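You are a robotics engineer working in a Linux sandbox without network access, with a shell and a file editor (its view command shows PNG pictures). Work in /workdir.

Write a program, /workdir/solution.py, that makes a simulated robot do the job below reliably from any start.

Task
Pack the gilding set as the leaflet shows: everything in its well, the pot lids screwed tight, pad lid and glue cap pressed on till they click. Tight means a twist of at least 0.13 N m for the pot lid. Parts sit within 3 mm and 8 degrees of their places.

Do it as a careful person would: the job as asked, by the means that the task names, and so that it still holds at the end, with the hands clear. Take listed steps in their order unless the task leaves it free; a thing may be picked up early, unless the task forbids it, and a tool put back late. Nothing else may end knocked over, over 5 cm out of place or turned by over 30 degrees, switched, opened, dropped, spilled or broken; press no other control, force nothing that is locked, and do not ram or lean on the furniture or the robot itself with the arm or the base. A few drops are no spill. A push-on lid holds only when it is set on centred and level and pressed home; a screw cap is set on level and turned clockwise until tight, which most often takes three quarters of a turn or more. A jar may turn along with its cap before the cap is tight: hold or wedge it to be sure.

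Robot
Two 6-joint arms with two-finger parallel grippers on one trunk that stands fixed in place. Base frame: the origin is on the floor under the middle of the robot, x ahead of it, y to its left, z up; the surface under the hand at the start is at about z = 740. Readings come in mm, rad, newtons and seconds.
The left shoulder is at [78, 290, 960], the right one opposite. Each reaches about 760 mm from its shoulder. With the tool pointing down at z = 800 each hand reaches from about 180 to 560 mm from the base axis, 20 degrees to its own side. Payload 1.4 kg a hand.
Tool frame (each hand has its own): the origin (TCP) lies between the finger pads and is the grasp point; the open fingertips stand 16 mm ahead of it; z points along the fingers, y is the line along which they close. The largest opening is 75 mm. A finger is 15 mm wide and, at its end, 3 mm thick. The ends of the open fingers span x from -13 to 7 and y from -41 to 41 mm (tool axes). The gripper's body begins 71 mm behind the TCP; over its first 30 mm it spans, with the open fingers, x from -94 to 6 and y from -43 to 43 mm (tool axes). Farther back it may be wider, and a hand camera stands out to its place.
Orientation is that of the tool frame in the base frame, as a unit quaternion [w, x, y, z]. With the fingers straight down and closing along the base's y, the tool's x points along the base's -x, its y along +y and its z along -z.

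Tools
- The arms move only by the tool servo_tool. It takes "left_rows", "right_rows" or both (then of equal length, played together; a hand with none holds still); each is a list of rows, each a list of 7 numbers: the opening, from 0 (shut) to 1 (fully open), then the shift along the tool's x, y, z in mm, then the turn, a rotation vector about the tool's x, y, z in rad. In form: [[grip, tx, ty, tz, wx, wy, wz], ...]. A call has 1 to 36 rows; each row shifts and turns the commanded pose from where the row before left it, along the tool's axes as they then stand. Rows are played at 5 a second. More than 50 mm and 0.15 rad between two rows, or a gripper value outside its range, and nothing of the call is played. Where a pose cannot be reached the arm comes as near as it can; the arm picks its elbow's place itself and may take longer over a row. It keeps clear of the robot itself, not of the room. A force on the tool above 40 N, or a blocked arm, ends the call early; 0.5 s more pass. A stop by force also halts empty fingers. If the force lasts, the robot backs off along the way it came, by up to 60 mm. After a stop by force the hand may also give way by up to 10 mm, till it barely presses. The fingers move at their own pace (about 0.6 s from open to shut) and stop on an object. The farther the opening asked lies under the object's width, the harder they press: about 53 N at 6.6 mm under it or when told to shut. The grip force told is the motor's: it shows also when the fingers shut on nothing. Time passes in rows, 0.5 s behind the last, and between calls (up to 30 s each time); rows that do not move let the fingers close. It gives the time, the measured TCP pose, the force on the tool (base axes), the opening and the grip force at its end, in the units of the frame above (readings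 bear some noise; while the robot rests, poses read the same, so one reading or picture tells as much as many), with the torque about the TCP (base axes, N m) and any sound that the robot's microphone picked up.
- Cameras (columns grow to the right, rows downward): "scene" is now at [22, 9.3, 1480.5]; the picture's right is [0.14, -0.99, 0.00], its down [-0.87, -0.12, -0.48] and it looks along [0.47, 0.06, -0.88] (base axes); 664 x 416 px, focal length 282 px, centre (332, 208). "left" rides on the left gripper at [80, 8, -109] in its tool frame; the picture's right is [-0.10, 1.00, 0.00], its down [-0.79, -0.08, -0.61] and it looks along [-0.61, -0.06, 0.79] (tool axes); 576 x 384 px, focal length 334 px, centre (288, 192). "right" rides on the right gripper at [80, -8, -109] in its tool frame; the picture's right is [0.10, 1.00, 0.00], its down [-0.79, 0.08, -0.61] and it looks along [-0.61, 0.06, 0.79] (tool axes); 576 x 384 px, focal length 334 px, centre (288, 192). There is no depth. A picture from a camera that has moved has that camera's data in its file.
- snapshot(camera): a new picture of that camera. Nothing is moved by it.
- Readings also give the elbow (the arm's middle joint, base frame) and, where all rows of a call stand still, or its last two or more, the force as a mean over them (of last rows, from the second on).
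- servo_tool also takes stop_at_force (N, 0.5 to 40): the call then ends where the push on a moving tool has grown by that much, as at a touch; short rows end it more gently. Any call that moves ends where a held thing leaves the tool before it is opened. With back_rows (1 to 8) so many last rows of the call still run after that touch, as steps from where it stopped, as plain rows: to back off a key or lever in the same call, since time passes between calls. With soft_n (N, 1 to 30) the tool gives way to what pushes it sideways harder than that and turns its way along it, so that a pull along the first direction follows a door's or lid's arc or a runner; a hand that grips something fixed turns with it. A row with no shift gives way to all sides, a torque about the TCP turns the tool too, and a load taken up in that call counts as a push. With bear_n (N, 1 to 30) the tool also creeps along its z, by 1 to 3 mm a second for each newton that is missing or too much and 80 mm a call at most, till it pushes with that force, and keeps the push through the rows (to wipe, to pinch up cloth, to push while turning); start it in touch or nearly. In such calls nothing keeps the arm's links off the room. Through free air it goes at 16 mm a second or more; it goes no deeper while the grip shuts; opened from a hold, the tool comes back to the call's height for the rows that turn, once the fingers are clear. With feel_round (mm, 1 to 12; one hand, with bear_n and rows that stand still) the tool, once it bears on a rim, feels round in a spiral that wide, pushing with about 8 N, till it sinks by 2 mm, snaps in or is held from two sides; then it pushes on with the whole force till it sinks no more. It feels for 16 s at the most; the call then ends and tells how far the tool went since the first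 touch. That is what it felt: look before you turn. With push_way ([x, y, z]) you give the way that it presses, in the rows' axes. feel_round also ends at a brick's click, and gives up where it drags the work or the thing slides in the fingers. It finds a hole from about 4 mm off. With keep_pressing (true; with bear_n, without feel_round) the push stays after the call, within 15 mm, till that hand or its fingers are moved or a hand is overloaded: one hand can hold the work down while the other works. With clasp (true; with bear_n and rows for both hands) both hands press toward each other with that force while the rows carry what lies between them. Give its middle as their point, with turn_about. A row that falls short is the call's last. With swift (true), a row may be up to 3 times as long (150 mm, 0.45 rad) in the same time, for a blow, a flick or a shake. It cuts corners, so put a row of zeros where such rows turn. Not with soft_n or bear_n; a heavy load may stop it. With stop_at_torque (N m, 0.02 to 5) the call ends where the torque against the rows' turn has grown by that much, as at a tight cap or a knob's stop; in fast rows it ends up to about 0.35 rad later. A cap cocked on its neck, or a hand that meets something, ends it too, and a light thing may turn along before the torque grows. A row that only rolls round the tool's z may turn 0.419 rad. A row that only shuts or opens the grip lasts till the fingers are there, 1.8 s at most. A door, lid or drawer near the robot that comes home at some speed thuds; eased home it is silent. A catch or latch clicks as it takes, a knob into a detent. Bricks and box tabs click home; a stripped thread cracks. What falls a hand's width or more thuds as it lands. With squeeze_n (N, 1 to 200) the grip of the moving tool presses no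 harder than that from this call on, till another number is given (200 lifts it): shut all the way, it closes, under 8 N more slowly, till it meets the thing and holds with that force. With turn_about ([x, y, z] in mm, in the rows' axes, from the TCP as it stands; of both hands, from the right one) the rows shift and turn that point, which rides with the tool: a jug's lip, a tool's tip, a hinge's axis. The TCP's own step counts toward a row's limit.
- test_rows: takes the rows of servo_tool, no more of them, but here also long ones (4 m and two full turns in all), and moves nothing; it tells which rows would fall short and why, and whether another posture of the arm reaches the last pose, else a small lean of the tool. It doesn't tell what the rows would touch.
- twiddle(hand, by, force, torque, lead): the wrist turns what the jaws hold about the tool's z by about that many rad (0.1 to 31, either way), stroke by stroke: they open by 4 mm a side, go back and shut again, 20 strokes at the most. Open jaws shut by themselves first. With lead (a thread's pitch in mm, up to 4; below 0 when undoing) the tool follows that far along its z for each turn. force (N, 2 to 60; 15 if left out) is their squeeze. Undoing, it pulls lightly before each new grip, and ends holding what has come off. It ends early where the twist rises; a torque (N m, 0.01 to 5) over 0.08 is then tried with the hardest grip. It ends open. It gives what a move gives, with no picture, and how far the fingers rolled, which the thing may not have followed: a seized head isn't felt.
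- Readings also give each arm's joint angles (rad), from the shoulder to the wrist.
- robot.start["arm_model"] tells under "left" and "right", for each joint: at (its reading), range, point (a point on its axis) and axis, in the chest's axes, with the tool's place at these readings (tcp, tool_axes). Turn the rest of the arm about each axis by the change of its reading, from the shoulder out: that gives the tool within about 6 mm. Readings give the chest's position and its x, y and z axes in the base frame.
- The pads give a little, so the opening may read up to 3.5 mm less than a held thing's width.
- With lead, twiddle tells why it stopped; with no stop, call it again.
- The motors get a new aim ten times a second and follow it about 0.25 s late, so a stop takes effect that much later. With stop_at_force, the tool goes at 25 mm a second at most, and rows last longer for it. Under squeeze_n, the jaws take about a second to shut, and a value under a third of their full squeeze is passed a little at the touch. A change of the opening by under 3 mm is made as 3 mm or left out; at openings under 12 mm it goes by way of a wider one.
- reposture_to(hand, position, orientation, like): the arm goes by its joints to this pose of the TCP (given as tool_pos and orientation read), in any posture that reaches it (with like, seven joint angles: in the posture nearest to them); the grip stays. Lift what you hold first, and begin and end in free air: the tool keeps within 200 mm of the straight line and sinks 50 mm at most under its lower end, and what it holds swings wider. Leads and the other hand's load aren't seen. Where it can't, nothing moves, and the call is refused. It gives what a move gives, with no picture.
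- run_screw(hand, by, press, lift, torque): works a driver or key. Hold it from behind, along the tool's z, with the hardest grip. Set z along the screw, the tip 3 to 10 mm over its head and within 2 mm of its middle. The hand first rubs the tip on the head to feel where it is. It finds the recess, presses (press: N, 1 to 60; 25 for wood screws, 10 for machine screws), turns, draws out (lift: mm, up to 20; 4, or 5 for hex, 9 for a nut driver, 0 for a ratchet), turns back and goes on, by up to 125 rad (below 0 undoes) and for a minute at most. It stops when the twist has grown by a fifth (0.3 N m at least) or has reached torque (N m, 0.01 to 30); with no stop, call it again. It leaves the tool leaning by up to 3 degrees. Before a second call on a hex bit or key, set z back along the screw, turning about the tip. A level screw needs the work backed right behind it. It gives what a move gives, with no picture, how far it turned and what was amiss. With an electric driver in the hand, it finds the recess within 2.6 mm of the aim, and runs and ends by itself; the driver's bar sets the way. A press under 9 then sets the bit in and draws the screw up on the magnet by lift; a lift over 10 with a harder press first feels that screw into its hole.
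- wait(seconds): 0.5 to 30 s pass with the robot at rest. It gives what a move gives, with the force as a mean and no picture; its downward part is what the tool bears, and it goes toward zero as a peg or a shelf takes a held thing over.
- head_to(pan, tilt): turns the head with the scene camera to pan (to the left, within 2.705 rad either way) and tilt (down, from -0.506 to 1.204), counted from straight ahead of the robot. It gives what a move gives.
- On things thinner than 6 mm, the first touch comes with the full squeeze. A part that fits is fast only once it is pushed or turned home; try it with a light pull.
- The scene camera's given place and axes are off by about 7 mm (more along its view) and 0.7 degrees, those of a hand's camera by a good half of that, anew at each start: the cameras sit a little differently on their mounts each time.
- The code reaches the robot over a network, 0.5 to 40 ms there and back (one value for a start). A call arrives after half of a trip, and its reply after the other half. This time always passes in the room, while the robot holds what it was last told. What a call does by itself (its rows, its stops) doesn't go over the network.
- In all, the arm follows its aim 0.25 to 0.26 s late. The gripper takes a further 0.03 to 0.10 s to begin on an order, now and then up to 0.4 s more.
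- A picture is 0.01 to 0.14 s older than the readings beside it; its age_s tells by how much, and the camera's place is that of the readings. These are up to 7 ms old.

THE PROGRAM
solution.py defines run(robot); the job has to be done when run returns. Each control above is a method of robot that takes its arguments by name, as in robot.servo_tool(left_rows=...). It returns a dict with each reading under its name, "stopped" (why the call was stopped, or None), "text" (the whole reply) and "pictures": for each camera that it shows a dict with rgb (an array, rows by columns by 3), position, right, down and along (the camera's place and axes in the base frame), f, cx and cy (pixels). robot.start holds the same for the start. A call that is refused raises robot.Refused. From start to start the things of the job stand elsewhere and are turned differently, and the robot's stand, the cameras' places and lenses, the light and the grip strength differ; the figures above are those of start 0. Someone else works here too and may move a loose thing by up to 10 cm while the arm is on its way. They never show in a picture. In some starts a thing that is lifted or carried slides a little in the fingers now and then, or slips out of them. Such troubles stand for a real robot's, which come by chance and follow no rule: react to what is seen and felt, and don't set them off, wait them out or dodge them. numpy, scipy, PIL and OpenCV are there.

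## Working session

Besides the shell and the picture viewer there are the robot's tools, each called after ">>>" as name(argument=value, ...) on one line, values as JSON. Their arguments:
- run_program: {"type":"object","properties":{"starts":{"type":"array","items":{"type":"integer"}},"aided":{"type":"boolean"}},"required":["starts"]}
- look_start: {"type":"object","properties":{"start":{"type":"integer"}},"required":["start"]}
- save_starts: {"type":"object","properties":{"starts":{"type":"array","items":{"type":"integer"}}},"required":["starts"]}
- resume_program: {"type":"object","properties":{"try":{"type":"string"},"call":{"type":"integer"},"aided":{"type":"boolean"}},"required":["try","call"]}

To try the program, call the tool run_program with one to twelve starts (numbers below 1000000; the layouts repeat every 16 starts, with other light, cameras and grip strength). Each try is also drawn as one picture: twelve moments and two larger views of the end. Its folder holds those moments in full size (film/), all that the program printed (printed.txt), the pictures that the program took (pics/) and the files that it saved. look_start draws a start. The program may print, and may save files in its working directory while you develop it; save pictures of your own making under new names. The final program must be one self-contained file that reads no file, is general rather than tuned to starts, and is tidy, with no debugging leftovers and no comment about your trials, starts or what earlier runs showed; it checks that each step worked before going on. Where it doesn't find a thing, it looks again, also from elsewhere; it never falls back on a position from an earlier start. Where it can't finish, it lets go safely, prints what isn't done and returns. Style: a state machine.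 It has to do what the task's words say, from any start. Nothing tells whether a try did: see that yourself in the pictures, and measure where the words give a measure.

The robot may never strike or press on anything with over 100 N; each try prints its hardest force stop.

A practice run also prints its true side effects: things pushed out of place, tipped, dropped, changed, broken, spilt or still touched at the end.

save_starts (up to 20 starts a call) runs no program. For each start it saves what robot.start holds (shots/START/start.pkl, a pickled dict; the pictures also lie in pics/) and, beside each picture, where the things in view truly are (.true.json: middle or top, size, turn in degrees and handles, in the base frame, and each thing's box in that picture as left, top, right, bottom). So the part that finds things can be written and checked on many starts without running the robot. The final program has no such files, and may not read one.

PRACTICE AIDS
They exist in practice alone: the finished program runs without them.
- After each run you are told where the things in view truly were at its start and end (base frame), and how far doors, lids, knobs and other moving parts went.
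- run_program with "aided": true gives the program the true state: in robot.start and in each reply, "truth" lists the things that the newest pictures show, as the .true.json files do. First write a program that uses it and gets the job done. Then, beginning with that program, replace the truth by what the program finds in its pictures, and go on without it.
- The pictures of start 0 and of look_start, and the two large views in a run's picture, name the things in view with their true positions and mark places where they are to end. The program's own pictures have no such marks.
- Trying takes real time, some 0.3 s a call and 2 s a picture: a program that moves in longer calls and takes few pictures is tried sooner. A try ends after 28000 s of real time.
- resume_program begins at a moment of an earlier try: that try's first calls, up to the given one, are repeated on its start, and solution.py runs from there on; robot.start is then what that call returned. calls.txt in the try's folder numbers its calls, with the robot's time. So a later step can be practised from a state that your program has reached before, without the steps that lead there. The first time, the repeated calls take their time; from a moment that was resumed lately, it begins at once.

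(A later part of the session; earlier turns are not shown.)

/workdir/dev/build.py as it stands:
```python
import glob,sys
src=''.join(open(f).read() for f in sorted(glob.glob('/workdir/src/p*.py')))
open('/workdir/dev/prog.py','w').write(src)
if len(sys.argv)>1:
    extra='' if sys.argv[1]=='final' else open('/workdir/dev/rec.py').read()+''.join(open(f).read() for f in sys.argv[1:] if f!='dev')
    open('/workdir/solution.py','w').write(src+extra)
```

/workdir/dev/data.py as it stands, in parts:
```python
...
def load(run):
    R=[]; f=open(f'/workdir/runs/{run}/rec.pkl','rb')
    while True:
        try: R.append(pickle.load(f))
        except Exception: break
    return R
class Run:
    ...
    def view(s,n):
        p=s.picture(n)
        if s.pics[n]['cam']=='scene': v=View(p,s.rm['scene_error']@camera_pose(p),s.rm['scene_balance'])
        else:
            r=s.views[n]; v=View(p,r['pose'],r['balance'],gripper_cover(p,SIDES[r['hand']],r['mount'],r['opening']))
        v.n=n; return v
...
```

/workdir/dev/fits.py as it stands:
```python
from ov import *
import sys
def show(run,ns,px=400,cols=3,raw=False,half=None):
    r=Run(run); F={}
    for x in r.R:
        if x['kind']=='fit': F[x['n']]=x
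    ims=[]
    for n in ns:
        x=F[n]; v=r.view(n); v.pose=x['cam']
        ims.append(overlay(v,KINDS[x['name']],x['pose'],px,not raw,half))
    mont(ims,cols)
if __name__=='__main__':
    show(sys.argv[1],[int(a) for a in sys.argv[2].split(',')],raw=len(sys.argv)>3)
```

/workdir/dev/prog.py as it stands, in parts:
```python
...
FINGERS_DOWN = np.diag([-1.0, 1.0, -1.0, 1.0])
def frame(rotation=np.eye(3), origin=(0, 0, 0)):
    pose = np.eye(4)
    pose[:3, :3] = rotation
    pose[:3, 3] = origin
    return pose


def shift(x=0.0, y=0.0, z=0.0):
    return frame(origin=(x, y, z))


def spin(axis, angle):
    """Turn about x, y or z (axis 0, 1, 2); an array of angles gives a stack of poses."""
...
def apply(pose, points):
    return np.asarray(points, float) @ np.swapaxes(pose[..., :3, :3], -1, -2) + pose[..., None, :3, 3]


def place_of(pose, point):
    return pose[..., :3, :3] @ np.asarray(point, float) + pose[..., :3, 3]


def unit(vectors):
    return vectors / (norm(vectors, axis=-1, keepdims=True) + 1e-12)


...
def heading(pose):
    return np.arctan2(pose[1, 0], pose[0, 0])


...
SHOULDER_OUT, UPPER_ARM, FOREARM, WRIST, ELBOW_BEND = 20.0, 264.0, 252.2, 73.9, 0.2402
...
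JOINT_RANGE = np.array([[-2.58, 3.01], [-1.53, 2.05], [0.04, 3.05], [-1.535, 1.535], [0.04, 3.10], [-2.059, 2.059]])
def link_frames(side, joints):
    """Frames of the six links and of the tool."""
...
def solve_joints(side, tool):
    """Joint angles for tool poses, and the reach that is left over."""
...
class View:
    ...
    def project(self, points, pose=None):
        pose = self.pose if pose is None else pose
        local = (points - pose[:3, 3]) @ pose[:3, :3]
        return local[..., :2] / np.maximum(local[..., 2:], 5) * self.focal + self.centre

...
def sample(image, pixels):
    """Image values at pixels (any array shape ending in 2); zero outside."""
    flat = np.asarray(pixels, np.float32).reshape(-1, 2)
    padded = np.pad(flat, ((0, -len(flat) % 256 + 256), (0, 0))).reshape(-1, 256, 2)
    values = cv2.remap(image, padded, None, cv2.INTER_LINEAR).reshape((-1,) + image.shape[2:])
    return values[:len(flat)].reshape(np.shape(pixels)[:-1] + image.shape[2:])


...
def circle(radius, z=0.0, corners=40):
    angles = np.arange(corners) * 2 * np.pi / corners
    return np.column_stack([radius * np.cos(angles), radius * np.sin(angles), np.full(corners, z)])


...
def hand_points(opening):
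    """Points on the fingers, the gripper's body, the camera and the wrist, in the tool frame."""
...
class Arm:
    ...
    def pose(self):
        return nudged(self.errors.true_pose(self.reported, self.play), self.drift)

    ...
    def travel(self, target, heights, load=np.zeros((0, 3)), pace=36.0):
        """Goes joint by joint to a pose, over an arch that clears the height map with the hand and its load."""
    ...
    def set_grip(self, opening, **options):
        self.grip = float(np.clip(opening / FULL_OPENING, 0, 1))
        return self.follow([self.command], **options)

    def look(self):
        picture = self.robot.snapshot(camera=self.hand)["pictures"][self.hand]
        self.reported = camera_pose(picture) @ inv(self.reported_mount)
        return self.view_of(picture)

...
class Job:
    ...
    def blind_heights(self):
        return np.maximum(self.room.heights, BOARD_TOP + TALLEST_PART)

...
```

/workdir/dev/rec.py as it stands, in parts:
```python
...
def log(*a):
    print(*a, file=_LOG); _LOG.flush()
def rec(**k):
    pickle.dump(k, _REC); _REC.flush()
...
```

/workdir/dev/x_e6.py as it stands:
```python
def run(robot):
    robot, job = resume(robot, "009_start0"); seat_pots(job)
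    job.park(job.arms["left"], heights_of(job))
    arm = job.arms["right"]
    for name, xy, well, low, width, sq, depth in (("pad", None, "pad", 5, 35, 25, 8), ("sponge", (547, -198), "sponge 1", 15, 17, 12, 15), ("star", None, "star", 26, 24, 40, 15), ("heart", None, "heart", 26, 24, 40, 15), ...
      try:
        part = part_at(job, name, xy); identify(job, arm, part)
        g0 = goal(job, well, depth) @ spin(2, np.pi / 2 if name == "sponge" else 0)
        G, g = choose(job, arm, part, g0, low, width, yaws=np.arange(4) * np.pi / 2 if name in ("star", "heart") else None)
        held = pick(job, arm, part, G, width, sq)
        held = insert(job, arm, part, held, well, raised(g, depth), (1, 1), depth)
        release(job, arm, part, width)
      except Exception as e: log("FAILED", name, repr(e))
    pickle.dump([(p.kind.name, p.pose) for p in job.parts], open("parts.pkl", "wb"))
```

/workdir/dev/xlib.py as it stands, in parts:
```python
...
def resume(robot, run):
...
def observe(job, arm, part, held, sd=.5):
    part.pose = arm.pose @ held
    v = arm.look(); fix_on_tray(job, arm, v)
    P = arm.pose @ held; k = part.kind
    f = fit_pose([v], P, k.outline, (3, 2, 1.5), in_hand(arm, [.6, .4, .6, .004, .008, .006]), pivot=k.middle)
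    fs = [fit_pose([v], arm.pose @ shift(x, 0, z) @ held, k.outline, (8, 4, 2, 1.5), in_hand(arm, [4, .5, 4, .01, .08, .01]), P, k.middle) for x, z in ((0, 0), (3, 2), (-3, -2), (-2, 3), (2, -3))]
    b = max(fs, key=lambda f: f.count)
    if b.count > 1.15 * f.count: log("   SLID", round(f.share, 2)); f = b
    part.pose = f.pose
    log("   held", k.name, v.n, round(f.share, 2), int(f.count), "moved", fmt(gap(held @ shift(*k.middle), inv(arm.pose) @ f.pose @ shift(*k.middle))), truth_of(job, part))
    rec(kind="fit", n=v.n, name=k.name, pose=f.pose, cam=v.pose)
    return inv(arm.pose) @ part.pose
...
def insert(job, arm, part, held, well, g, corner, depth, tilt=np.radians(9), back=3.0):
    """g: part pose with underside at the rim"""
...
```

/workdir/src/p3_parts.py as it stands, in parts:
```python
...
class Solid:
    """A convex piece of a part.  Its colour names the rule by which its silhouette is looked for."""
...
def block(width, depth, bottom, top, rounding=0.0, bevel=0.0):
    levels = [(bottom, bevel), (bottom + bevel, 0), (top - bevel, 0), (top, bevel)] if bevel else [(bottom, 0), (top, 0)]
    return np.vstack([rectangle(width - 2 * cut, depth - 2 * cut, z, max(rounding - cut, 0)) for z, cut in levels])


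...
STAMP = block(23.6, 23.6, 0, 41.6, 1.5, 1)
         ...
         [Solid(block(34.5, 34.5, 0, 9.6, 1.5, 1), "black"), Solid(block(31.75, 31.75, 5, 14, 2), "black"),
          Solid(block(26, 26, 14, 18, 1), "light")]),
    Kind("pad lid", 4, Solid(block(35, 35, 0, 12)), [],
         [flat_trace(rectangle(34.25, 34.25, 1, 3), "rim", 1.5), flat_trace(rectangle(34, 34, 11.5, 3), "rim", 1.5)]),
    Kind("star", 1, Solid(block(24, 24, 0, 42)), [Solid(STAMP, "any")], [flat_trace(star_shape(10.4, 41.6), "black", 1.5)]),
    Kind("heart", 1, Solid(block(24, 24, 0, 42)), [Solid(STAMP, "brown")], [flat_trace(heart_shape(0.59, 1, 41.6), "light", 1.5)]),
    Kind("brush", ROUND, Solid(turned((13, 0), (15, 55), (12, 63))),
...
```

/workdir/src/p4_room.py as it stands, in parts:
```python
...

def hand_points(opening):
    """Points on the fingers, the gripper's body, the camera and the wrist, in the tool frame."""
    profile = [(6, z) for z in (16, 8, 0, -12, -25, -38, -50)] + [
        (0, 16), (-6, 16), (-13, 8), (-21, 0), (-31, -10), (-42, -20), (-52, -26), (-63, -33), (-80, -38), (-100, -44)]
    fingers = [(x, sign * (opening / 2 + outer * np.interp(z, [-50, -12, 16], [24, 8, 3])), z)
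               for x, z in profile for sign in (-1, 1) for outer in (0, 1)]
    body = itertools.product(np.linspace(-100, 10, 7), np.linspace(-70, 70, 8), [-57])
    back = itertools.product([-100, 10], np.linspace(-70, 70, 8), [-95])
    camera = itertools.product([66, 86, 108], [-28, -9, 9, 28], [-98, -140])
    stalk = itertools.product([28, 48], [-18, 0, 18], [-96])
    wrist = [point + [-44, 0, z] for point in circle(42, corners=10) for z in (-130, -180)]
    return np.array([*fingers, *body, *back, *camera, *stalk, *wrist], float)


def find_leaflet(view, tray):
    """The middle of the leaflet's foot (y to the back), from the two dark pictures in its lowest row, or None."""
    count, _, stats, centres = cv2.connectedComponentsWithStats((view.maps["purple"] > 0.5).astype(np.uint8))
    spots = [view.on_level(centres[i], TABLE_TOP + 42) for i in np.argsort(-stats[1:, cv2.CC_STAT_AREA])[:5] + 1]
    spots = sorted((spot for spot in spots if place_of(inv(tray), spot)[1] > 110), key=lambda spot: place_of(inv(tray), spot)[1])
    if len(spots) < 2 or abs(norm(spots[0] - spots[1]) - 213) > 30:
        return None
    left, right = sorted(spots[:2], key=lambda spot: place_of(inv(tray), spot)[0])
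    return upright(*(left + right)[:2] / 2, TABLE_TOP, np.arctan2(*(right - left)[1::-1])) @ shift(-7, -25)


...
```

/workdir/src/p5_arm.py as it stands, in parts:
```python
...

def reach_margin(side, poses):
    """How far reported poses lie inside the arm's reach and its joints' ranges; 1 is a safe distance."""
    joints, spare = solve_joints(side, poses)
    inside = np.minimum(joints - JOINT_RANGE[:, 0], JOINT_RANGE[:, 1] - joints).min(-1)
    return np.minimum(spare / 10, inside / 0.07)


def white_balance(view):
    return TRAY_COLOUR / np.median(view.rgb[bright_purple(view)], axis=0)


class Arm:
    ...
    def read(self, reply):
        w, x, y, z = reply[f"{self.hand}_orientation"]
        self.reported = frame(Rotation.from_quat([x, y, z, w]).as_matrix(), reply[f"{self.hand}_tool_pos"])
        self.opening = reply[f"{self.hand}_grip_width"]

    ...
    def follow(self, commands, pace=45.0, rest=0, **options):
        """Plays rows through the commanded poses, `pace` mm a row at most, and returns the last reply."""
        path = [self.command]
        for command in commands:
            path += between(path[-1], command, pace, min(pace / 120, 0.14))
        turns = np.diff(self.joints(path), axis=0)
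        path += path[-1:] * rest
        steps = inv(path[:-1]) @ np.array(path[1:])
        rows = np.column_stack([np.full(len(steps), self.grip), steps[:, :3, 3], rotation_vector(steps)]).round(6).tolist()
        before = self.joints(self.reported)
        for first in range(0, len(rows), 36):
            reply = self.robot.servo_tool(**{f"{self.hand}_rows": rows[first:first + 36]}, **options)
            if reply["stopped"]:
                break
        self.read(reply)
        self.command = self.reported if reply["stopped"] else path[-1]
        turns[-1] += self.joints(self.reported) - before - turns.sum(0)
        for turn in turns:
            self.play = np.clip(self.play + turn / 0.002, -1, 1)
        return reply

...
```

```bash
cd /workdir && python - <<'E'
import re
p='src/p5_arm.py'; s=open(p).read()
old=s[s.index('def reach_margin'):s.index('def white_balance')]
new='''HAND_CORNERS = np.array([*itertools.product([-96, 8], [-60, 60], [-57, -95]), *itertools.product([108], [-28, 28], [-98, -140]),
                         (0, -40, 16), (0, 40, 16), (-44, 0, -166)], float)
STAND_FRONT, STAND_TOP = 160.0, 893.0


def reach_margin(side, poses):
    """How far reported poses lie inside the arm's reach and ranges and off the robot's body; 1 is a safe distance."""
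    joints, spare = solve_joints(side, poses)
    inside = np.minimum(joints - JOINT_RANGE[:, 0], JOINT_RANGE[:, 1] - joints).min(-1)
    corners = apply(poses, HAND_CORNERS)
    stand = np.maximum(corners[..., 0] - STAND_FRONT, corners[..., 2] - STAND_TOP).min(-1)
    mast = norm(corners[..., :2], axis=-1).min(-1)
    beside = apply(inv(link_frames(side, joints)[1]) @ poses, HAND_CORNERS)
    beside[..., 2] -= np.clip(beside[..., 2], 0, UPPER_ARM)
    upper_arm = norm(beside, axis=-1).min(-1)
    return np.min([spare / 10, inside / 0.07, (stand - 6) / 8, (mast - 80) / 10, (upper_arm - 70) / 12], axis=0)


'''
s=s.replace(old,new)
s=s.replace('''            if reply["stopped"]:
                break
        self.read(reply)
        self.command = self.reported if reply["stopped"] else path[-1]''','''            cut_short = bool(reply["stopped"]) or "out of reach" in reply["text"]
            if cut_short:
                break
        self.read(reply)
        self.command = self.reported if cut_short else path[-1]''')
open(p,'w').write(s)
E
python dev/build.py dev/xlib.py dev/x_e6.py
```

```text
(no output)
```

>>> resume_program(try="012_start0", call=172, aided=true)

```text
start 0: the program ran to its end; ended at 455 s after 148 calls; force stops 0; side effects: none; picture: runs/018_start0/film.png
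truly, at the start (base frame, mm): magenta flake pot middle [598.0, 124.0, 766.0], turned -96.0 degrees; gold flake pot middle [398.0, 407.0, 766.0], turned 132.0 degrees; blue flake pot middle [422.0, 301.0, 766.0], turned -143.0 degrees; green flake pot middle [308.0, 442.0, 760.0], turned 102.0 degrees; set sponge middle [547.0, -198.0, 763.0], turned -128.0 degrees; set sponge middle [326.0, -236.0, 763.0], turned 66.0 degrees; felt glue pad middle [280.0, -93.0, 757.0], turned -145.0 degrees; new star stamp middle [402.0, -303.0, 772.0], turned 57.0 degrees; new heart stamp middle [474.0, -274.0, 772.0], turned -1.0 degrees; tacky glue dropper middle [320.0, -342.0, 770.0], turned -133.0 degrees; stubby dusting brush middle [362.0, -62.0, 782.0], turned -108.0 degrees; pot lid middle [332.0, 350.0, 756.0], turned -90.0 degrees; pot lid middle [356.0, 74.0, 756.0], turned 113.0 degrees; pot lid middle [357.0, 261.0, 756.0], turned -108.0 degrees; pot lid middle [507.0, 480.0, 745.0], turned -99.0 degrees; glue pad lid middle [447.0, -230.0, 757.0], turned -90.0 degrees
truly, at the end (base frame, mm): magenta flake pot middle [522.0, 152.0, 771.0], turned -91.0 degrees; gold flake pot middle [523.0, 85.0, 771.0], turned -180.0 degrees; blue flake pot middle [523.0, 17.0, 771.0], turned -90.0 degrees; green flake pot middle [308.0, 443.0, 760.0], turned 101.0 degrees; set sponge middle [448.0, 138.0, 768.0], turned -90.0 degrees; set sponge middle [326.0, -236.0, 763.0], turned 66.0 degrees; felt glue pad middle [449.0, 94.0, 775.0], turned 90.0 degrees; new heart stamp middle [447.0, 9.0, 777.0], turned -89.0 degrees; tacky glue dropper middle [447.0, -31.0, 786.0], turned -68.0 degrees; stubby dusting brush middle [448.0, -71.0, 787.0], turned 111.0 degrees; pot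 lid middle [332.0, 350.0, 756.0], turned -90.0 degrees; pot lid middle [356.0, 74.0, 756.0], turned 113.0 degrees; pot lid middle [357.0, 261.0, 756.0], turned -108.0 degrees; pot lid middle [507.0, 480.0, 745.0], turned -99.0 degrees; glue pad lid middle [447.0, -230.0, 757.0], turned -90.0 degrees; dropper cap middle [443.0, -167.0, 759.0], turned -8.0 degrees
```

```bash
cd /workdir && grep -v "^   tray" runs/018_start0/log.txt | grep -E "choose|in tray|STOP|FAILED|shut|SLID|identify|seat|start err" | cut -c1-210
```

```text
identify pad 6 0.8 true-est [ 2.53 -1.61  1.11] true [280.0, -93.0, 757.0] yaw -146.0 tilt 19 est tilt 17.4 yaw -146.0
choose pad (np.float64(-1.1), np.float64(-38.0), np.float64(270.0))
   shut [16] pose [290.74 -86.65 768.4 ] cmd-rep [ 1.03  1.61 -3.74  0.27 -0.28  0.16] F [-0.9  0.  -0.5] T [-0.02 -0.02  0.03] w 34.0 gf 26.1
   SLID 0.51
   start err [-8.65 -0.93 -1.11  0.39 12.3  -1.48]
   seat [28] pose [453.38 106.12 784.12] cmd-rep [ -9.86  -6.9  -25.14  -1.9    3.27   0.9 ] F [-2.1 -2.8  4.4] T [ 0.03  0.01 -0.01] w 34.0 gf 22.7
   in tray [-44.7  -38.14  -4.41]
   in tray [-43.46 -36.43  -3.17]
identify sponge 35 1.0 true-est [ 0.04  0.71 -1.8 ] true [547.0, -198.0, 763.0] yaw -128.0 tilt 0 est tilt 0.3 yaw -38.1
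choose sponge (np.float64(-0.7), np.float64(-38.0), np.float64(0.0))
   shut [43] pose [ 551.75 -180.42  783.44] cmd-rep [ 0.62  5.02 -5.32 -0.29  0.33  0.5 ] F [-1.1 -0.2  0.1] T [-0.03 -0.01 -0.02] w 7.9 gf 18.1
   start err [-4.92 -7.09 -1.84 -0.16  0.03  0.03]
   seat [55] pose [451.39 150.64 785.37] cmd-rep [-10.19  -2.63 -28.17  -1.36   2.75   0.71] F [-2.2 -1.6  6. ] T [-0.07 -0.13 -0.09] w 7.9 gf 18.3
   SLID 0.06
   in tray [-94.89 -39.34  -8.61]
   in tray [-95.22 -39.27  -8.05]
identify star 62 0.84 true-est [-0.03  0.09 -0.97] true [402.0, -303.0, 772.0] yaw 57.0 tilt 0 est tilt 0.4 yaw 57.5
choose star None
FAILED star TypeError("'NoneType' object is not subscriptable")
identify heart 64 0.93 true-est [-0.17 -2.67 -0.66] true [474.0, -274.0, 772.0] yaw -1.0 tilt 0 est tilt 1.2 yaw -1.2
choose heart (np.float64(3.6), np.float64(-20.0), np.float64(90.0))
   shut [74] pose [ 486.32 -267.72  794.  ] cmd-rep [ 0.08  3.16 -4.24 -0.09  0.34  0.19] F [0.6 0.9 0.1] T [-0.02  0.    0.07] w 23.4 gf 36.1
   SLID 0.66
   start err [-0.37 -2.3  -2.13 -0.66 -0.17 -0.51]
   seat [86] pose [455.08  20.4  797.74] cmd-rep [-11.03  -0.65 -18.18  -1.21   2.53   0.  ] F [-0.8 -2.2  2.7] T [-0.03 -0.01  0.02] w 23.4 gf 35.7
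   in tray [ 41.88 -32.59 -12.53]
   in tray [ 41.58 -32.64 -14.35]
identify brush 93 0.67 true-est [1.09 0.79 0.98] true [362.0, -62.0, 782.0] yaw -108.0 tilt 0 est tilt 0.0 yaw 76.0
choose brush (np.float64(5.0), np.float64(0.0), np.float64(0.0))
   shut [102] pose [373.18 -48.67 789.11] cmd-rep [-1.76  2.32 -3.65 -0.11  0.5   0.43] F [ 0.  -0.3  0.4] T [0.02 0.   0.03] w 26.7 gf 37.4
   start err [ 0.63 -1.03 -0.14 -0.11  0.17 -0.27]
   seat [114] pose [459.58 -62.03 792.74] cmd-rep [ -7.72  -2.44 -15.55  -1.77   1.72   0.33] F [ 1.  -0.2  4.6] T [-0.11  0.03  0.05] w 26.7 gf 37.6
   in tray [123.   -35.42 -12.47]
   in tray [122.63 -34.31 -13.29]
identify dropper 121 0.58 true-est [ 0.62 -0.84 -1.52] true [320.0, -342.0, 770.0] yaw -133.0 tilt 0 est tilt 0.3 yaw -132.9
choose dropper (np.float64(4.2), np.float64(-10.0), np.float64(59.99999999999999))
   shut [131] pose [ 330.82 -328.94  779.12] cmd-rep [-0.31  1.52 -1.41 -0.07  0.16  0.2 ] F [-0.1  0.2  0.2] T [ 0.   -0.02  0.01] w 23.1 gf 26.3
   start err [ 3.69  0.23  1.94  0.09 -0.34 -0.1 ]
   seat [143] pose [456.51 -19.78 793.88] cmd-rep [ -7.91  -0.58 -17.59  -1.33   1.66  -0.03] F [2.5 1.5 3.9] T [-0.04  0.09  0.01] w 23.1 gf 26.5
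   in tray [ 82.4  -35.6  -11.68]
   in tray [ 82.36 -35.93 -11.63]
```

View /workdir/runs/018_start0/film.png

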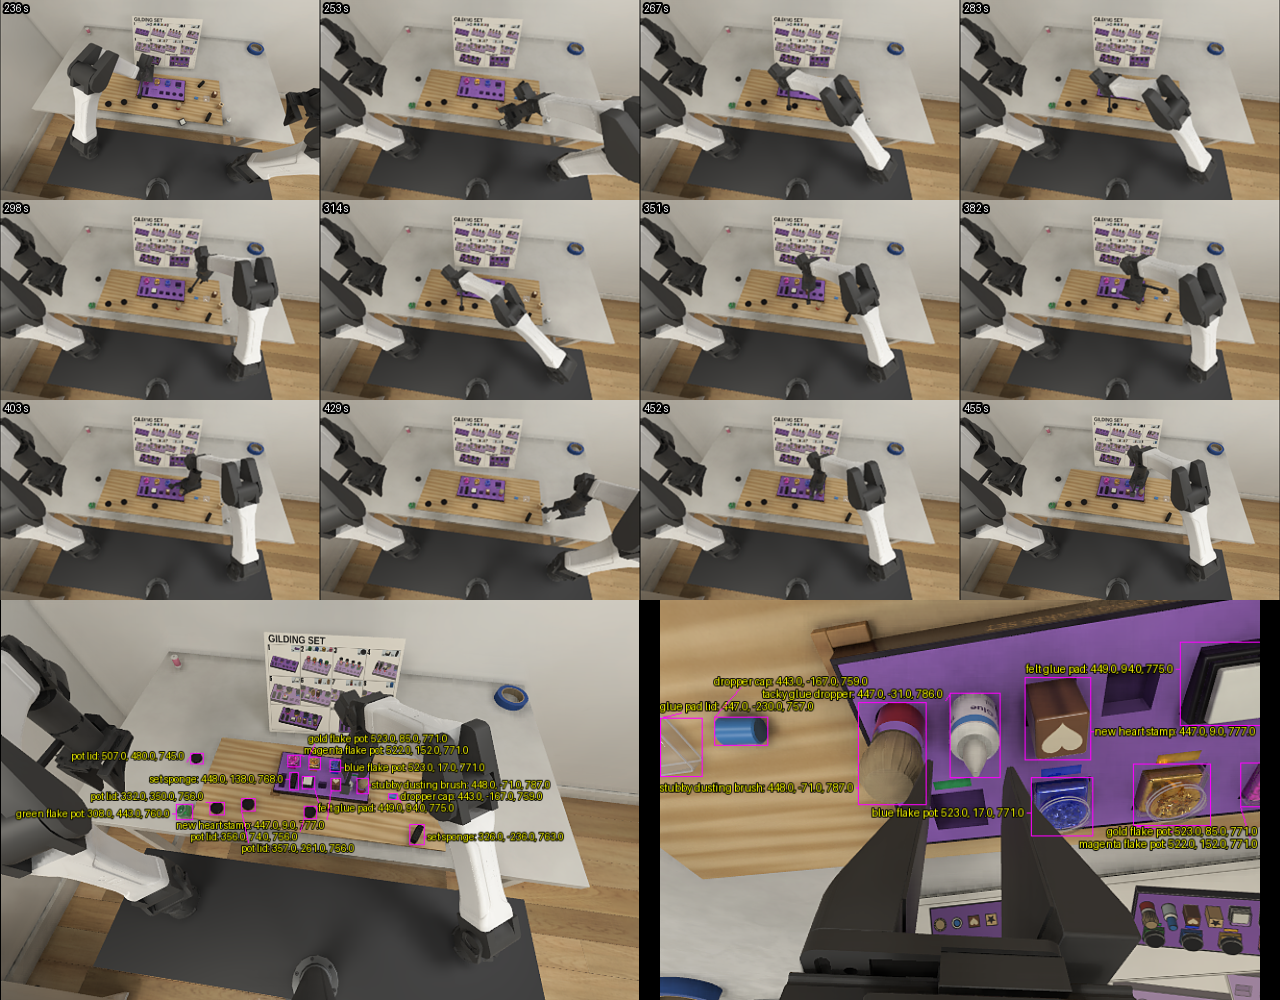

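```bash
cd /workdir && grep -E "held|fit " runs/018_start0/log.txt | cut -c1-175 | head -44; cd dev; python build.py; python -c "
from fits import *
show('018_start0',[18,20,24,29,45,47,64,76,78,87,104,133],px=330,cols=4)"
```

```text
   fit pad 8 0.79 128 moved [ 0.88 -0.68 -0.23 -2.77 -0.36 -0.42] true-est [ 1.65 -0.93  1.34] true [280.0, -93.0, 757.0] yaw -146.0 tilt 19 est tilt 17.5 yaw -145.7
   fit pad 10 0.69 112 moved [-0.02 -0.77  0.85 -1.31 -1.04  0.08] true-est [ 1.68 -0.17  0.49] true [280.0, -93.0, 757.0] yaw -146.0 tilt 19 est tilt 18.5 yaw -145.2
   fit pad 12 0.58 98 moved [ 0.48 -1.17  0.62  0.61 -0.19 -0.  ] true-est [ 1.2   1.   -0.13] true [280.0, -93.0, 757.0] yaw -146.0 tilt 19 est tilt 18.7 yaw -145.3
   fit pad 18 0.74 83 moved [ 0.42 -0.99  0.21 -0.9   0.39  2.5 ] true-est [0.85 2.34 0.07] true [280.0, -93.0, 799.0] yaw -145.0 tilt 19 est tilt 18.3 yaw -142.7
   held pad 20 0.65 74 moved [-0.26  0.06  0.16 -0.03  0.05 -0.01] true-est [ 0.91 -0.62 -0.04] true [451.0, 89.0, 811.0] yaw 86.0 tilt 9 est tilt 8.8 yaw 89.2
   held pad 22 0.67 76 moved [-0.23  0.03  0.32 -0.08  0.04  0.04] true-est [ 0.41 -1.06 -0.29] true [450.0, 94.0, 796.0] yaw 87.0 tilt 9 est tilt 8.7 yaw 89.7
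   held pad 24 0.57 69 moved [ 6.76 -0.28 -1.51  0.16 12.31  0.1 ] true-est [ 6.02 -0.88  2.69] true [447.0, 91.0, 781.0] yaw 87.0 tilt 9 est tilt 8.5 yaw 89.5
   held pad 29 0.45 54 moved [-0.55 -0.05 -0.42  0.07 -0.14 -0.05] true-est [ 5.33 -0.88  2.91] true [449.0, 94.0, 776.0] yaw 87.0 tilt 11 est tilt 1.6 yaw 90.1
   fit pad 33 0.56 94 moved [ 1.02 -1.41  1.21  1.06 -4.17  0.02] true-est [ 4.31 -0.48  0.71] true [449.0, 93.0, 775.0] yaw 90.0 tilt 9 est tilt 5.3 yaw 90.1
   fit sponge 37 1.0 76 moved [ 0.06  0.06  0.04  0.01  0.05 -0.03] true-est [-0.02  0.64 -1.84] true [547.0, -198.0, 763.0] yaw -128.0 tilt 0 est tilt 0.3 yaw -38.1
   fit sponge 39 1.0 119 moved [-1.34  0.99 -0.14 -0.17 -0.6  -0.02] true-est [ 1.32 -0.35 -1.7 ] true [547.0, -198.0, 763.0] yaw -128.0 tilt 0 est tilt 0.6 yaw -38.2
   fit sponge 41 1.0 119 moved [-0.62  0.11  0.21  0.04  0.17  0.18] true-est [ 1.94 -0.46 -1.92] true [547.0, -198.0, 763.0] yaw -128.0 tilt 0 est tilt 0.4 yaw -38.0
   fit sponge 45 0.56 44 moved [ 3.7   1.96  0.61  0.91  0.8  -0.29] true-est [-1.86 -3.03 -1.54] true [547.0, -198.0, 802.0] yaw -128.0 tilt 2 est tilt 1.1 yaw -38.2
   held sponge 47 0.56 44 moved [-0.1  -0.    0.15  0.01  0.27  0.05] true-est [ 0.12 -4.89  0.06] true [442.0, 120.0, 814.0] yaw -90.0 tilt 10 est tilt 8.9 yaw -1.0
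   held sponge 49 0.55 43 moved [ 0.04  0.   -0.    0.   -0.03  0.02] true-est [ 0.1  -4.58  0.34] true [443.0, 126.0, 797.0] yaw -89.0 tilt 10 est tilt 8.6 yaw -0.4
   held sponge 51 0.56 44 moved [ 0.05 -0.02 -0.06  0.03 -0.08  0.08] true-est [ 0.68 -4.82 -0.29] true [442.0, 126.0, 784.0] yaw -89.0 tilt 10 est tilt 9.1 yaw -0.3
   held sponge 56 0.25 19 moved [ 0.73  1.09 -4.22 -0.22  4.99  0.41] true-est [ 4.19 -5.2  -2.84] true [448.0, 140.0, 769.0] yaw -89.0 tilt 2 est tilt 5.5 yaw 0.2
   fit sponge 60 0.1 10 moved [ 0.05  0.41  0.55 -0.32 -0.04  0.22] true-est [ 4.14 -7.61 -4.39] true [448.0, 138.0, 768.0] yaw -90.0 tilt 0 est tilt 5.6 yaw 0.4
   fit heart 66 0.97 138 moved [-0.89 -4.5  -0.14 -1.53  0.35 -0.44] true-est [ 0.72  1.83 -0.53] true [474.0, -274.0, 772.0] yaw -1.0 tilt 0 est tilt 0.4 yaw -1.6
   fit heart 68 0.95 147 moved [ 0.49 -0.11  0.09 -0.61  0.05  0.05] true-est [ 0.23  1.94 -0.62] true [474.0, -274.0, 772.0] yaw -1.0 tilt 0 est tilt 0.9 yaw -1.6
   fit heart 70 0.71 109 moved [-0.13 -1.75  0.48 -0.01 -0.03  0.42] true-est [ 0.36  3.68 -1.1 ] true [474.0, -274.0, 772.0] yaw -1.0 tilt 0 est tilt 0.9 yaw -1.1
   fit heart 76 0.82 89 moved [ 0.34 -0.81  0.35 -0.27  0.74 -0.37] true-est [-0.25  4.14 -1.64] true [471.0, -274.0, 811.0] yaw -1.0 tilt 2 est tilt 2.0 yaw -1.5
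   held heart 78 0.81 87 moved [-0.73  0.06  0.75 -0.09 -0.48 -0.13] true-est [ 0.31  0.58 -1.03] true [449.0, 4.0, 823.0] yaw -90.0 tilt 9 est tilt 9.0 yaw -90.1
   held heart 80 0.8 86 moved [-1.61  0.21  1.81  0.11 -1.25  0.34] true-est [-1.97  0.2   0.46] true [449.0, 8.0, 802.0] yaw -90.0 tilt 9 est tilt 8.1 yaw -90.9
   held heart 82 0.59 64 moved [-0.09  0.03  0.11 -0.03 -0.02  0.05] true-est [-1.77  0.48  0.87] true [445.0, 6.0, 792.0] yaw -90.0 tilt 9 est tilt 8.4 yaw -90.9
   held heart 87 0.35 37 moved [-0.03  0.01  0.02  0.01  0.03 -0.06] true-est [-2.37  0.91  0.53] true [447.0, 9.0, 777.0] yaw -89.0 tilt 0 est tilt 0.1 yaw -89.6
   fit heart 91 0.57 86 moved [ 0.04  0.37 -1.82 -0.21  0.27  0.77] true-est [-2.42  0.53  2.35] true [447.0, 9.0, 777.0] yaw -89.0 tilt 0 est tilt 0.2 yaw -88.8
   fit brush 95 0.43 65 moved [ 0.2   0.12 -0.33  0.4  -0.06  0.92] true-est [0.89 0.67 1.31] true [362.0, -62.0, 782.0] yaw -108.0 tilt 0 est tilt 0.4 yaw 76.9
   fit brush 97 0.49 92 moved [-0.15 -0.13  0.38  0.39 -0.09  2.96] true-est [1.04 0.8  0.93] true [362.0, -62.0, 782.0] yaw -108.0 tilt 0 est tilt 0.8 yaw 79.9
   fit brush 99 0.42 72 moved [0.1  0.05 0.36 0.01 0.17 1.16] true-est [0.94 0.75 0.57] true [362.0, -62.0, 782.0] yaw -108.0 tilt 0 est tilt 0.8 yaw 81.1
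   fit brush 104 0.55 55 moved [-0.16 -0.33  0.64  0.4  -0.22 -0.09] true-est [1.21 0.96 0.32] true [359.0, -64.0, 821.0] yaw -108.0 tilt 1 est tilt 0.7 yaw 81.1
   held brush 106 0.64 65 moved [ 0.06 -0.   -0.02  0.03  0.11  0.01] true-est [0.85 1.13 0.56] true [451.0, -72.0, 832.0] yaw 111.0 tilt 9 est tilt 8.5 yaw -59.8
   held brush 108 0.43 43 moved [-0.02  0.02 -0.03  0.05 -0.02  0.02] true-est [0.84 1.24 0.67] true [450.0, -73.0, 814.0] yaw 111.0 tilt 9 est tilt 9.1 yaw -60.2
   held brush 110 0.34 35 moved [ 0.01  0.01 -0.04  0.03  0.    0.  ] true-est [0.47 1.05 0.98] true [450.0, -73.0, 804.0] yaw 110.0 tilt 9 est tilt 9.1 yaw -60.7
   held brush 115 0.35 35 moved [ 0.01 -0.03 -0.04  0.04 -0.    0.01] true-est [0.41 1.38 0.97] true [447.0, -72.0, 788.0] yaw 110.0 tilt 2 est tilt 0.7 yaw -60.9
   fit brush 119 0.48 83 moved [ 0.71  1.12 -0.82 -1.36 -0.73  0.19] true-est [0.7  1.25 0.79] true [448.0, -71.0, 787.0] yaw 109.0 tilt 0 est tilt 1.0 yaw -60.7
   fit dropper 123 0.74 110 moved [ 0.72 -1.34 -0.31  0.13 -0.36 -2.34] true-est [-0.1   0.5  -1.21] true [320.0, -342.0, 770.0] yaw -133.0 tilt 0 est tilt 0.3 yaw -135.3
   fit dropper 125 0.75 125 moved [-1.35 -0.34 -0.43  0.44  0.35 -1.74] true-est [ 1.25  0.84 -0.79] true [320.0, -342.0, 770.0] yaw -133.0 tilt 0 est tilt 0.3 yaw -137.0
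   fit dropper 127 0.82 139 moved [ 0.02 -0.09  0.14  0.2   0.12 -1.03] true-est [ 1.23  0.93 -0.93] true [320.0, -342.0, 770.0] yaw -133.0 tilt 0 est tilt 0.6 yaw -138.1
   fit dropper 133 0.91 93 moved [ 0.47 -0.39 -0.17  0.07  0.12  0.03] true-est [ 1.68  1.22 -1.18] true [320.0, -342.0, 812.0] yaw -133.0 tilt 0 est tilt 0.8 yaw -138.0
   held dropper 135 0.99 103 moved [ 0.18 -0.02 -0.25 -0.1   0.1   0.04] true-est [0.38 0.7  0.04] true [446.0, -36.0, 831.0] yaw -71.0 tilt 8 est tilt 8.8 yaw -75.7
   held dropper 137 1.01 105 moved [ 0.05  0.01 -0.06  0.01  0.02 -0.01] true-est [ 0.74  1.12 -0.68] true [451.0, -33.0, 808.0] yaw -71.0 tilt 8 est tilt 9.0 yaw -75.5
   held dropper 139 0.99 103 moved [-0.04  0.01  0.08  0.    0.02 -0.01] true-est [ 0.13  1.12 -0.41] true [452.0, -32.0, 803.0] yaw -70.0 tilt 8 est tilt 8.8 yaw -75.4
   held dropper 144 0.72 75 moved [ 0.05 -0.01 -0.06 -0.04  0.13  0.01] true-est [ 0.41  0.73 -0.32] true [447.0, -32.0, 786.0] yaw -70.0 tilt 1 est tilt 0.7 yaw -74.7
```

View /workdir/v/a.png

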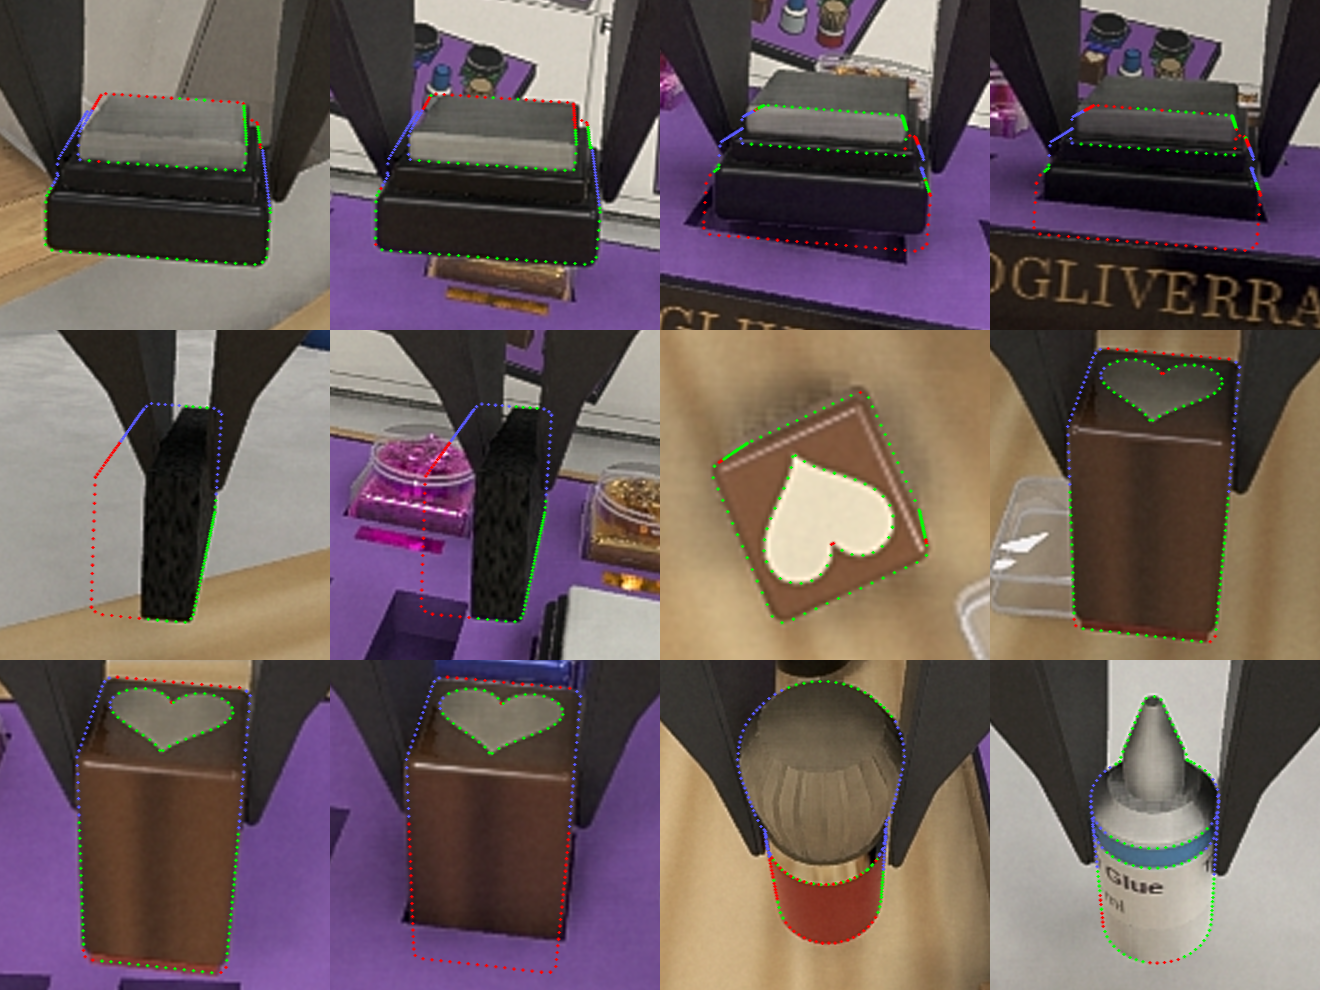

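```bash
cd /workdir && python - <<'E'
p='src/p3_parts.py'; s=open(p).read()
s=s.replace('Solid(block(26, 26, 14, 18, 1), "light")','Solid(block(26, 26, 14, 18, 1), "any")').replace('[Solid(STAMP, "brown")]','[Solid(STAMP, "any")]')
open(p,'w').write(s)
p='dev/xlib.py'; s=open(p).read()
s=s.replace("if b.count > 1.15 * f.count:","if b.count > 1.5 * f.count and b.share > .7:")
open(p,'w').write(s)
E
cat > dev/x_e8.py <<'E'
def run(robot):
    robot, job = resume(robot, "009_start0")
    L, R = job.arms["left"], job.arms["right"]; H = job.blind_heights()
    R.set_grip(40); L.set_grip(75)
    rng = np.random.default_rng(0)
    for yaw, w in ((0, 40), (np.pi / 2, 40), (np.pi / 2, 75)):
        T = shift(370, -130, 900) @ spin(2, yaw) @ FINGERS_DOWN
        R.travel(T, H); R.set_grip(w); R.set_grip(w)
        c = place_of(R.pose, (0, 0, -70)); best = None
        Q = rng.uniform(*JOINT_RANGE.T, (200000, 6)); P = link_frames(1, Q)[-1]; C = P @ L.mount
        d = c - C[:, :3, 3]; u = unit(d)
        cost = norm(d - [0, -270, -20], axis=1) / 40 + np.arccos(np.clip((u * (C[:, :3, :3] @ unit(np.array([0, -.15, 1])))).sum(1), -1, 1)) / .1 + 100 * (P[:, 2, 3] < 860) + 100 * (P[:, 1, 3] < 0)
        i = np.argsort(cost)[:200]; i = i[(reach_margin(1, P[i]) > 1) & (norm(L.joints(P[i]) - Q[i], axis=1) < .01)][0]
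        if yaw == 0: L.travel(P[i], H)
        v = L.look(); rec(kind="other", n=v.n, pose=R.pose, opening=R.opening); log(cost[i], v.n)
E
python dev/build.py dev/xlib.py dev/x_e8.py
```

```text
(no output)
```

>>> resume_program(try="009_start0", call=94)

```text
start 0: the program ran to its end; ended at 178 s after 18 calls; force stops 0; side effects: none; picture: runs/019_start0/film.png
truly, at the start (base frame, mm): magenta flake pot middle [598.0, 124.0, 766.0], turned -96.0 degrees; gold flake pot middle [398.0, 407.0, 766.0], turned 132.0 degrees; blue flake pot middle [422.0, 301.0, 766.0], turned -143.0 degrees; green flake pot middle [308.0, 442.0, 760.0], turned 102.0 degrees; set sponge middle [547.0, -198.0, 763.0], turned -128.0 degrees; set sponge middle [326.0, -236.0, 763.0], turned 66.0 degrees; felt glue pad middle [280.0, -93.0, 757.0], turned -145.0 degrees; new star stamp middle [402.0, -303.0, 772.0], turned 57.0 degrees; new heart stamp middle [474.0, -274.0, 772.0], turned -1.0 degrees; tacky glue dropper middle [320.0, -342.0, 770.0], turned -133.0 degrees; stubby dusting brush middle [362.0, -62.0, 782.0], turned -108.0 degrees; pot lid middle [332.0, 350.0, 756.0], turned -90.0 degrees; pot lid middle [356.0, 74.0, 756.0], turned 113.0 degrees; pot lid middle [357.0, 261.0, 756.0], turned -108.0 degrees; pot lid middle [507.0, 480.0, 745.0], turned -99.0 degrees; glue pad lid middle [447.0, -230.0, 757.0], turned -90.0 degrees
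truly, at the end (base frame, mm): magenta flake pot middle [598.0, 124.0, 766.0], turned -96.0 degrees; set sponge middle [547.0, -198.0, 763.0], turned -128.0 degrees; set sponge middle [326.0, -236.0, 763.0], turned 66.0 degrees; felt glue pad middle [280.0, -93.0, 757.0], turned -145.0 degrees; new star stamp middle [402.0, -303.0, 772.0], turned 57.0 degrees; new heart stamp middle [474.0, -274.0, 772.0], turned -1.0 degrees; tacky glue dropper middle [320.0, -342.0, 770.0], turned -133.0 degrees; stubby dusting brush middle [362.0, -62.0, 782.0], turned -108.0 degrees; pot lid middle [356.0, 74.0, 756.0], turned 113.0 degrees; pot lid middle [357.0, 261.0, 756.0], turned -108.0 degrees; pot lid middle [507.0, 480.0, 745.0], turned -99.0 degrees; glue pad lid middle [447.0, -230.0, 757.0], turned -90.0 degrees; dropper cap middle [441.0, -167.0, 759.0], turned -93.0 degrees; gilding set project board middle [447.0, 50.0, 748.0], turned -90.0 degrees; gilding set insert middle [482.0, 50.0, 759.0], turned -90.0 degrees; gilding set leaflet middle [767.0, 61.0, 873.0], turned -86.0 degrees
```

```bash
cd /workdir/dev && python build.py && cat > /tmp/a.py <<'E'
import sys,re; sys.path.insert(0,'/workdir/dev')
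from data import *
r=Run('019_start0'); ims=[]
for o in [x for x in r.R if x['kind']=='other']:
    v=r.view(o['n']); P=o['pose']
    # rectify onto tool plane
    ax=0 if abs((v.pose[:3,3]-P[:3,3])@P[:3,1])>abs((v.pose[:3,3]-P[:3,3])@P[:3,0]) else 1
    k=2.2; a,z=np.meshgrid(np.arange(-130,130,1/k),np.arange(-200,40,1/k)); pts=np.zeros(a.shape+(3,)); pts[...,ax]=a; pts[...,2]=z
    if ax==0: pts[...,1]=np.sign((v.pose[:3,3]-P[:3,3])@P[:3,1])*20
    im=np.clip(255*(sample(v.rgb,v.project(apply(P,pts.reshape(-1,3))).reshape(a.shape+(2,)))/255)**.5,0,255).astype(np.uint8).copy()
    for g in range(-120,121,20): cv2.line(im,(int((g+130)*k),0),(int((g+130)*k),8),(255,0,0)); cv2.putText(im,str(g),(int((g+130)*k)-12,20),0,.33,(255,0,0))
    for g in range(-180,41,20): cv2.line(im,(0,int((g+200)*k)),(8,int((g+200)*k)),(255,0,0)); cv2.putText(im,str(g),(10,int((g+200)*k)+4),0,.33,(255,0,0))
    for p in hand_points(o['opening']): cv2.circle(im,(int((p[ax]+130)*k),int((p[2]+200)*k)),2,(0,255,0),-1)
    ims.append(im); print(place_of(inv(P),v.pose[:3,3]))
cv2.imwrite('/workdir/v/a.png',np.hstack(ims)[...,::-1])
E
python /tmp/a.py
```

```text
[-28.86 351.23 -93.47]
[-352.43  -20.6   -95.74]
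[-352.66  -24.06  -95.15]
```

View /workdir/v/a.png

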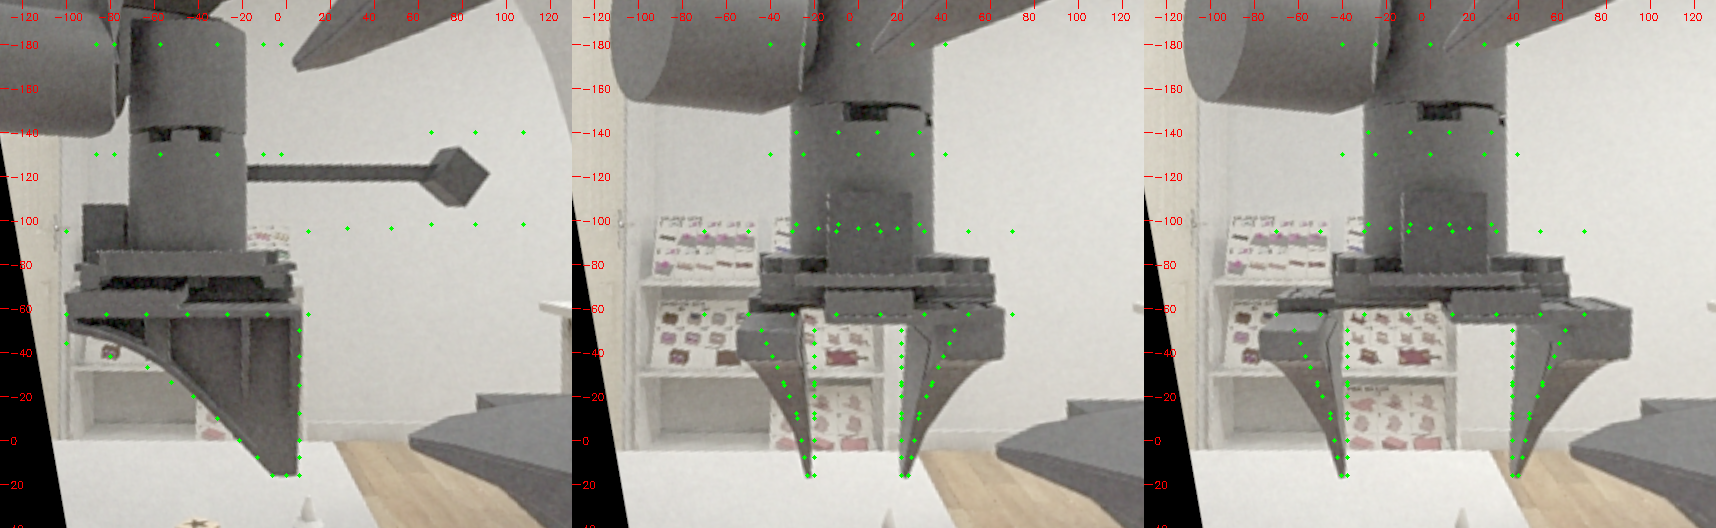

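```bash
cd /workdir && python - <<'E'
p='src/p4_room.py'; s=open(p).read()
old=s[s.index('def hand_points'):s.index('def find_leaflet')]
new='''def hand_points(opening):
    """Points on the fingers, the gripper's body, the camera and the wrist, in the tool frame."""
    profile = [(6, z) for z in (16, 8, 0, -12, -25, -38, -50, -62)] + [
        (0, 16), (-6, 16), (-13, 8), (-21, 0), (-31, -10), (-42, -21), (-52, -29), (-63, -36), (-80, -44), (-98, -51), (-98, -64)]
    fingers = [(x, sign * (opening / 2 + outer * np.interp(z, [-50, -12, 16], [24, 8, 3])), z)
               for x, z in profile for sign in (-1, 1) for outer in (0, 1)]
    body = itertools.product(np.linspace(-96, 8, 7), np.linspace(-46, 46, 7), [-64])
    back = itertools.product([-96, 8], np.linspace(-46, 46, 5), [-85, -108])
    camera = [(x, y, z) for x, z in ((28, -116), (48, -116), (66, -116), (85, -105), (104, -120), (88, -138)) for y in (-26, -9, 9, 26)]
    wrist = [point + [-44, 0, z] for point in circle(42, corners=10) for z in (-130, -180)]
    return np.array([*fingers, *body, *back, *camera, *wrist], float)


'''
open(p,'w').write(s.replace(old,new))
E
cd dev; python build.py; cat > /tmp/a.py <<'E'
import sys,re; sys.path.insert(0,'/workdir/dev')
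from data import *
ims=[]
for i in range(8):
    r=Run(f'009_start{i}'); n=sorted(k for k in r.pics if r.pics[k]['cam']=='scene')[1]; v=r.view(n)
    L=find_leaflet(v,r.room.tray); t=[t for tr in [x['truth'] or [] for x in r.pics.values()] for t in tr if 'leaflet' in t['name']]
    print(i,None if L is None else (L[:2,3],np.degrees(heading(L)).round()),t[0]['centre'] if t else None,t[0]['yaw'] if t else None,t[0]['size'] if t else None,r.room.tray[:2,3])
    c=v.project(place_of(r.room.tray,(0,200,30))).astype(int)
    im=np.clip(v.rgb,0,255).astype(np.uint8); m=im.copy(); m[v.maps['purple']>.5]=(0,255,0)
    if i in (1,7,3): ims.append(np.vstack([cv2.resize(x[max(c[1]-90,0):max(c[1]-90,0)+170,c[0]-110:c[0]+110],None,fx=2.3,fy=2.3) for x in(im,m)]))
cv2.imwrite('/workdir/v/a.png',np.hstack(ims)[...,::-1])
E
python /tmp/a.py; grep -h leaflet ../layouts.txt; python - <<'E'
import json,glob
for i in range(16):
    T={}
    for f in glob.glob(f'/workdir/shots/{i}/pics/*.true.json'):
        d=json.load(open(f))
        for t in (d if isinstance(d,list) else d.get('things',[])):
            if 'gilding' in t['name']: T[t['name'][12:]]=(t['centre'],t['yaw'])
    print(i,T)
E
```

```text
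0 (array([676.65,  62.29]), np.float64(-79.0)) None None None [494.18  63.14]
1 None None None None [484.03   0.89]
2 (array([672.28,  94.69]), np.float64(-94.0)) None None None [483.43 108.33]
3 (array([635.19,  92.19]), np.float64(-88.0)) None None None [487.94  48.43]
4 (array([625.71, 140.12]), np.float64(-83.0)) None None None [428.79 104.16]
5 (array([732.43, 138.64]), np.float64(-94.0)) None None None [523.13 106.85]
6 (array([611.9, 138.4]), np.float64(-92.0)) None None None [432.81 108.7 ]
7 None None None None [544.09 103.98]
0 {}
1 {'project board': ([447.0, 0.0, 748.0], -90.0)}
2 {}
3 {}
4 {}
5 {}
6 {}
7 {'project board': ([497.0, 100.0, 748.0], -90.0)}
8 {}
9 {}
10 {}
11 {}
12 {}
13 {}
14 {}
15 {}
```

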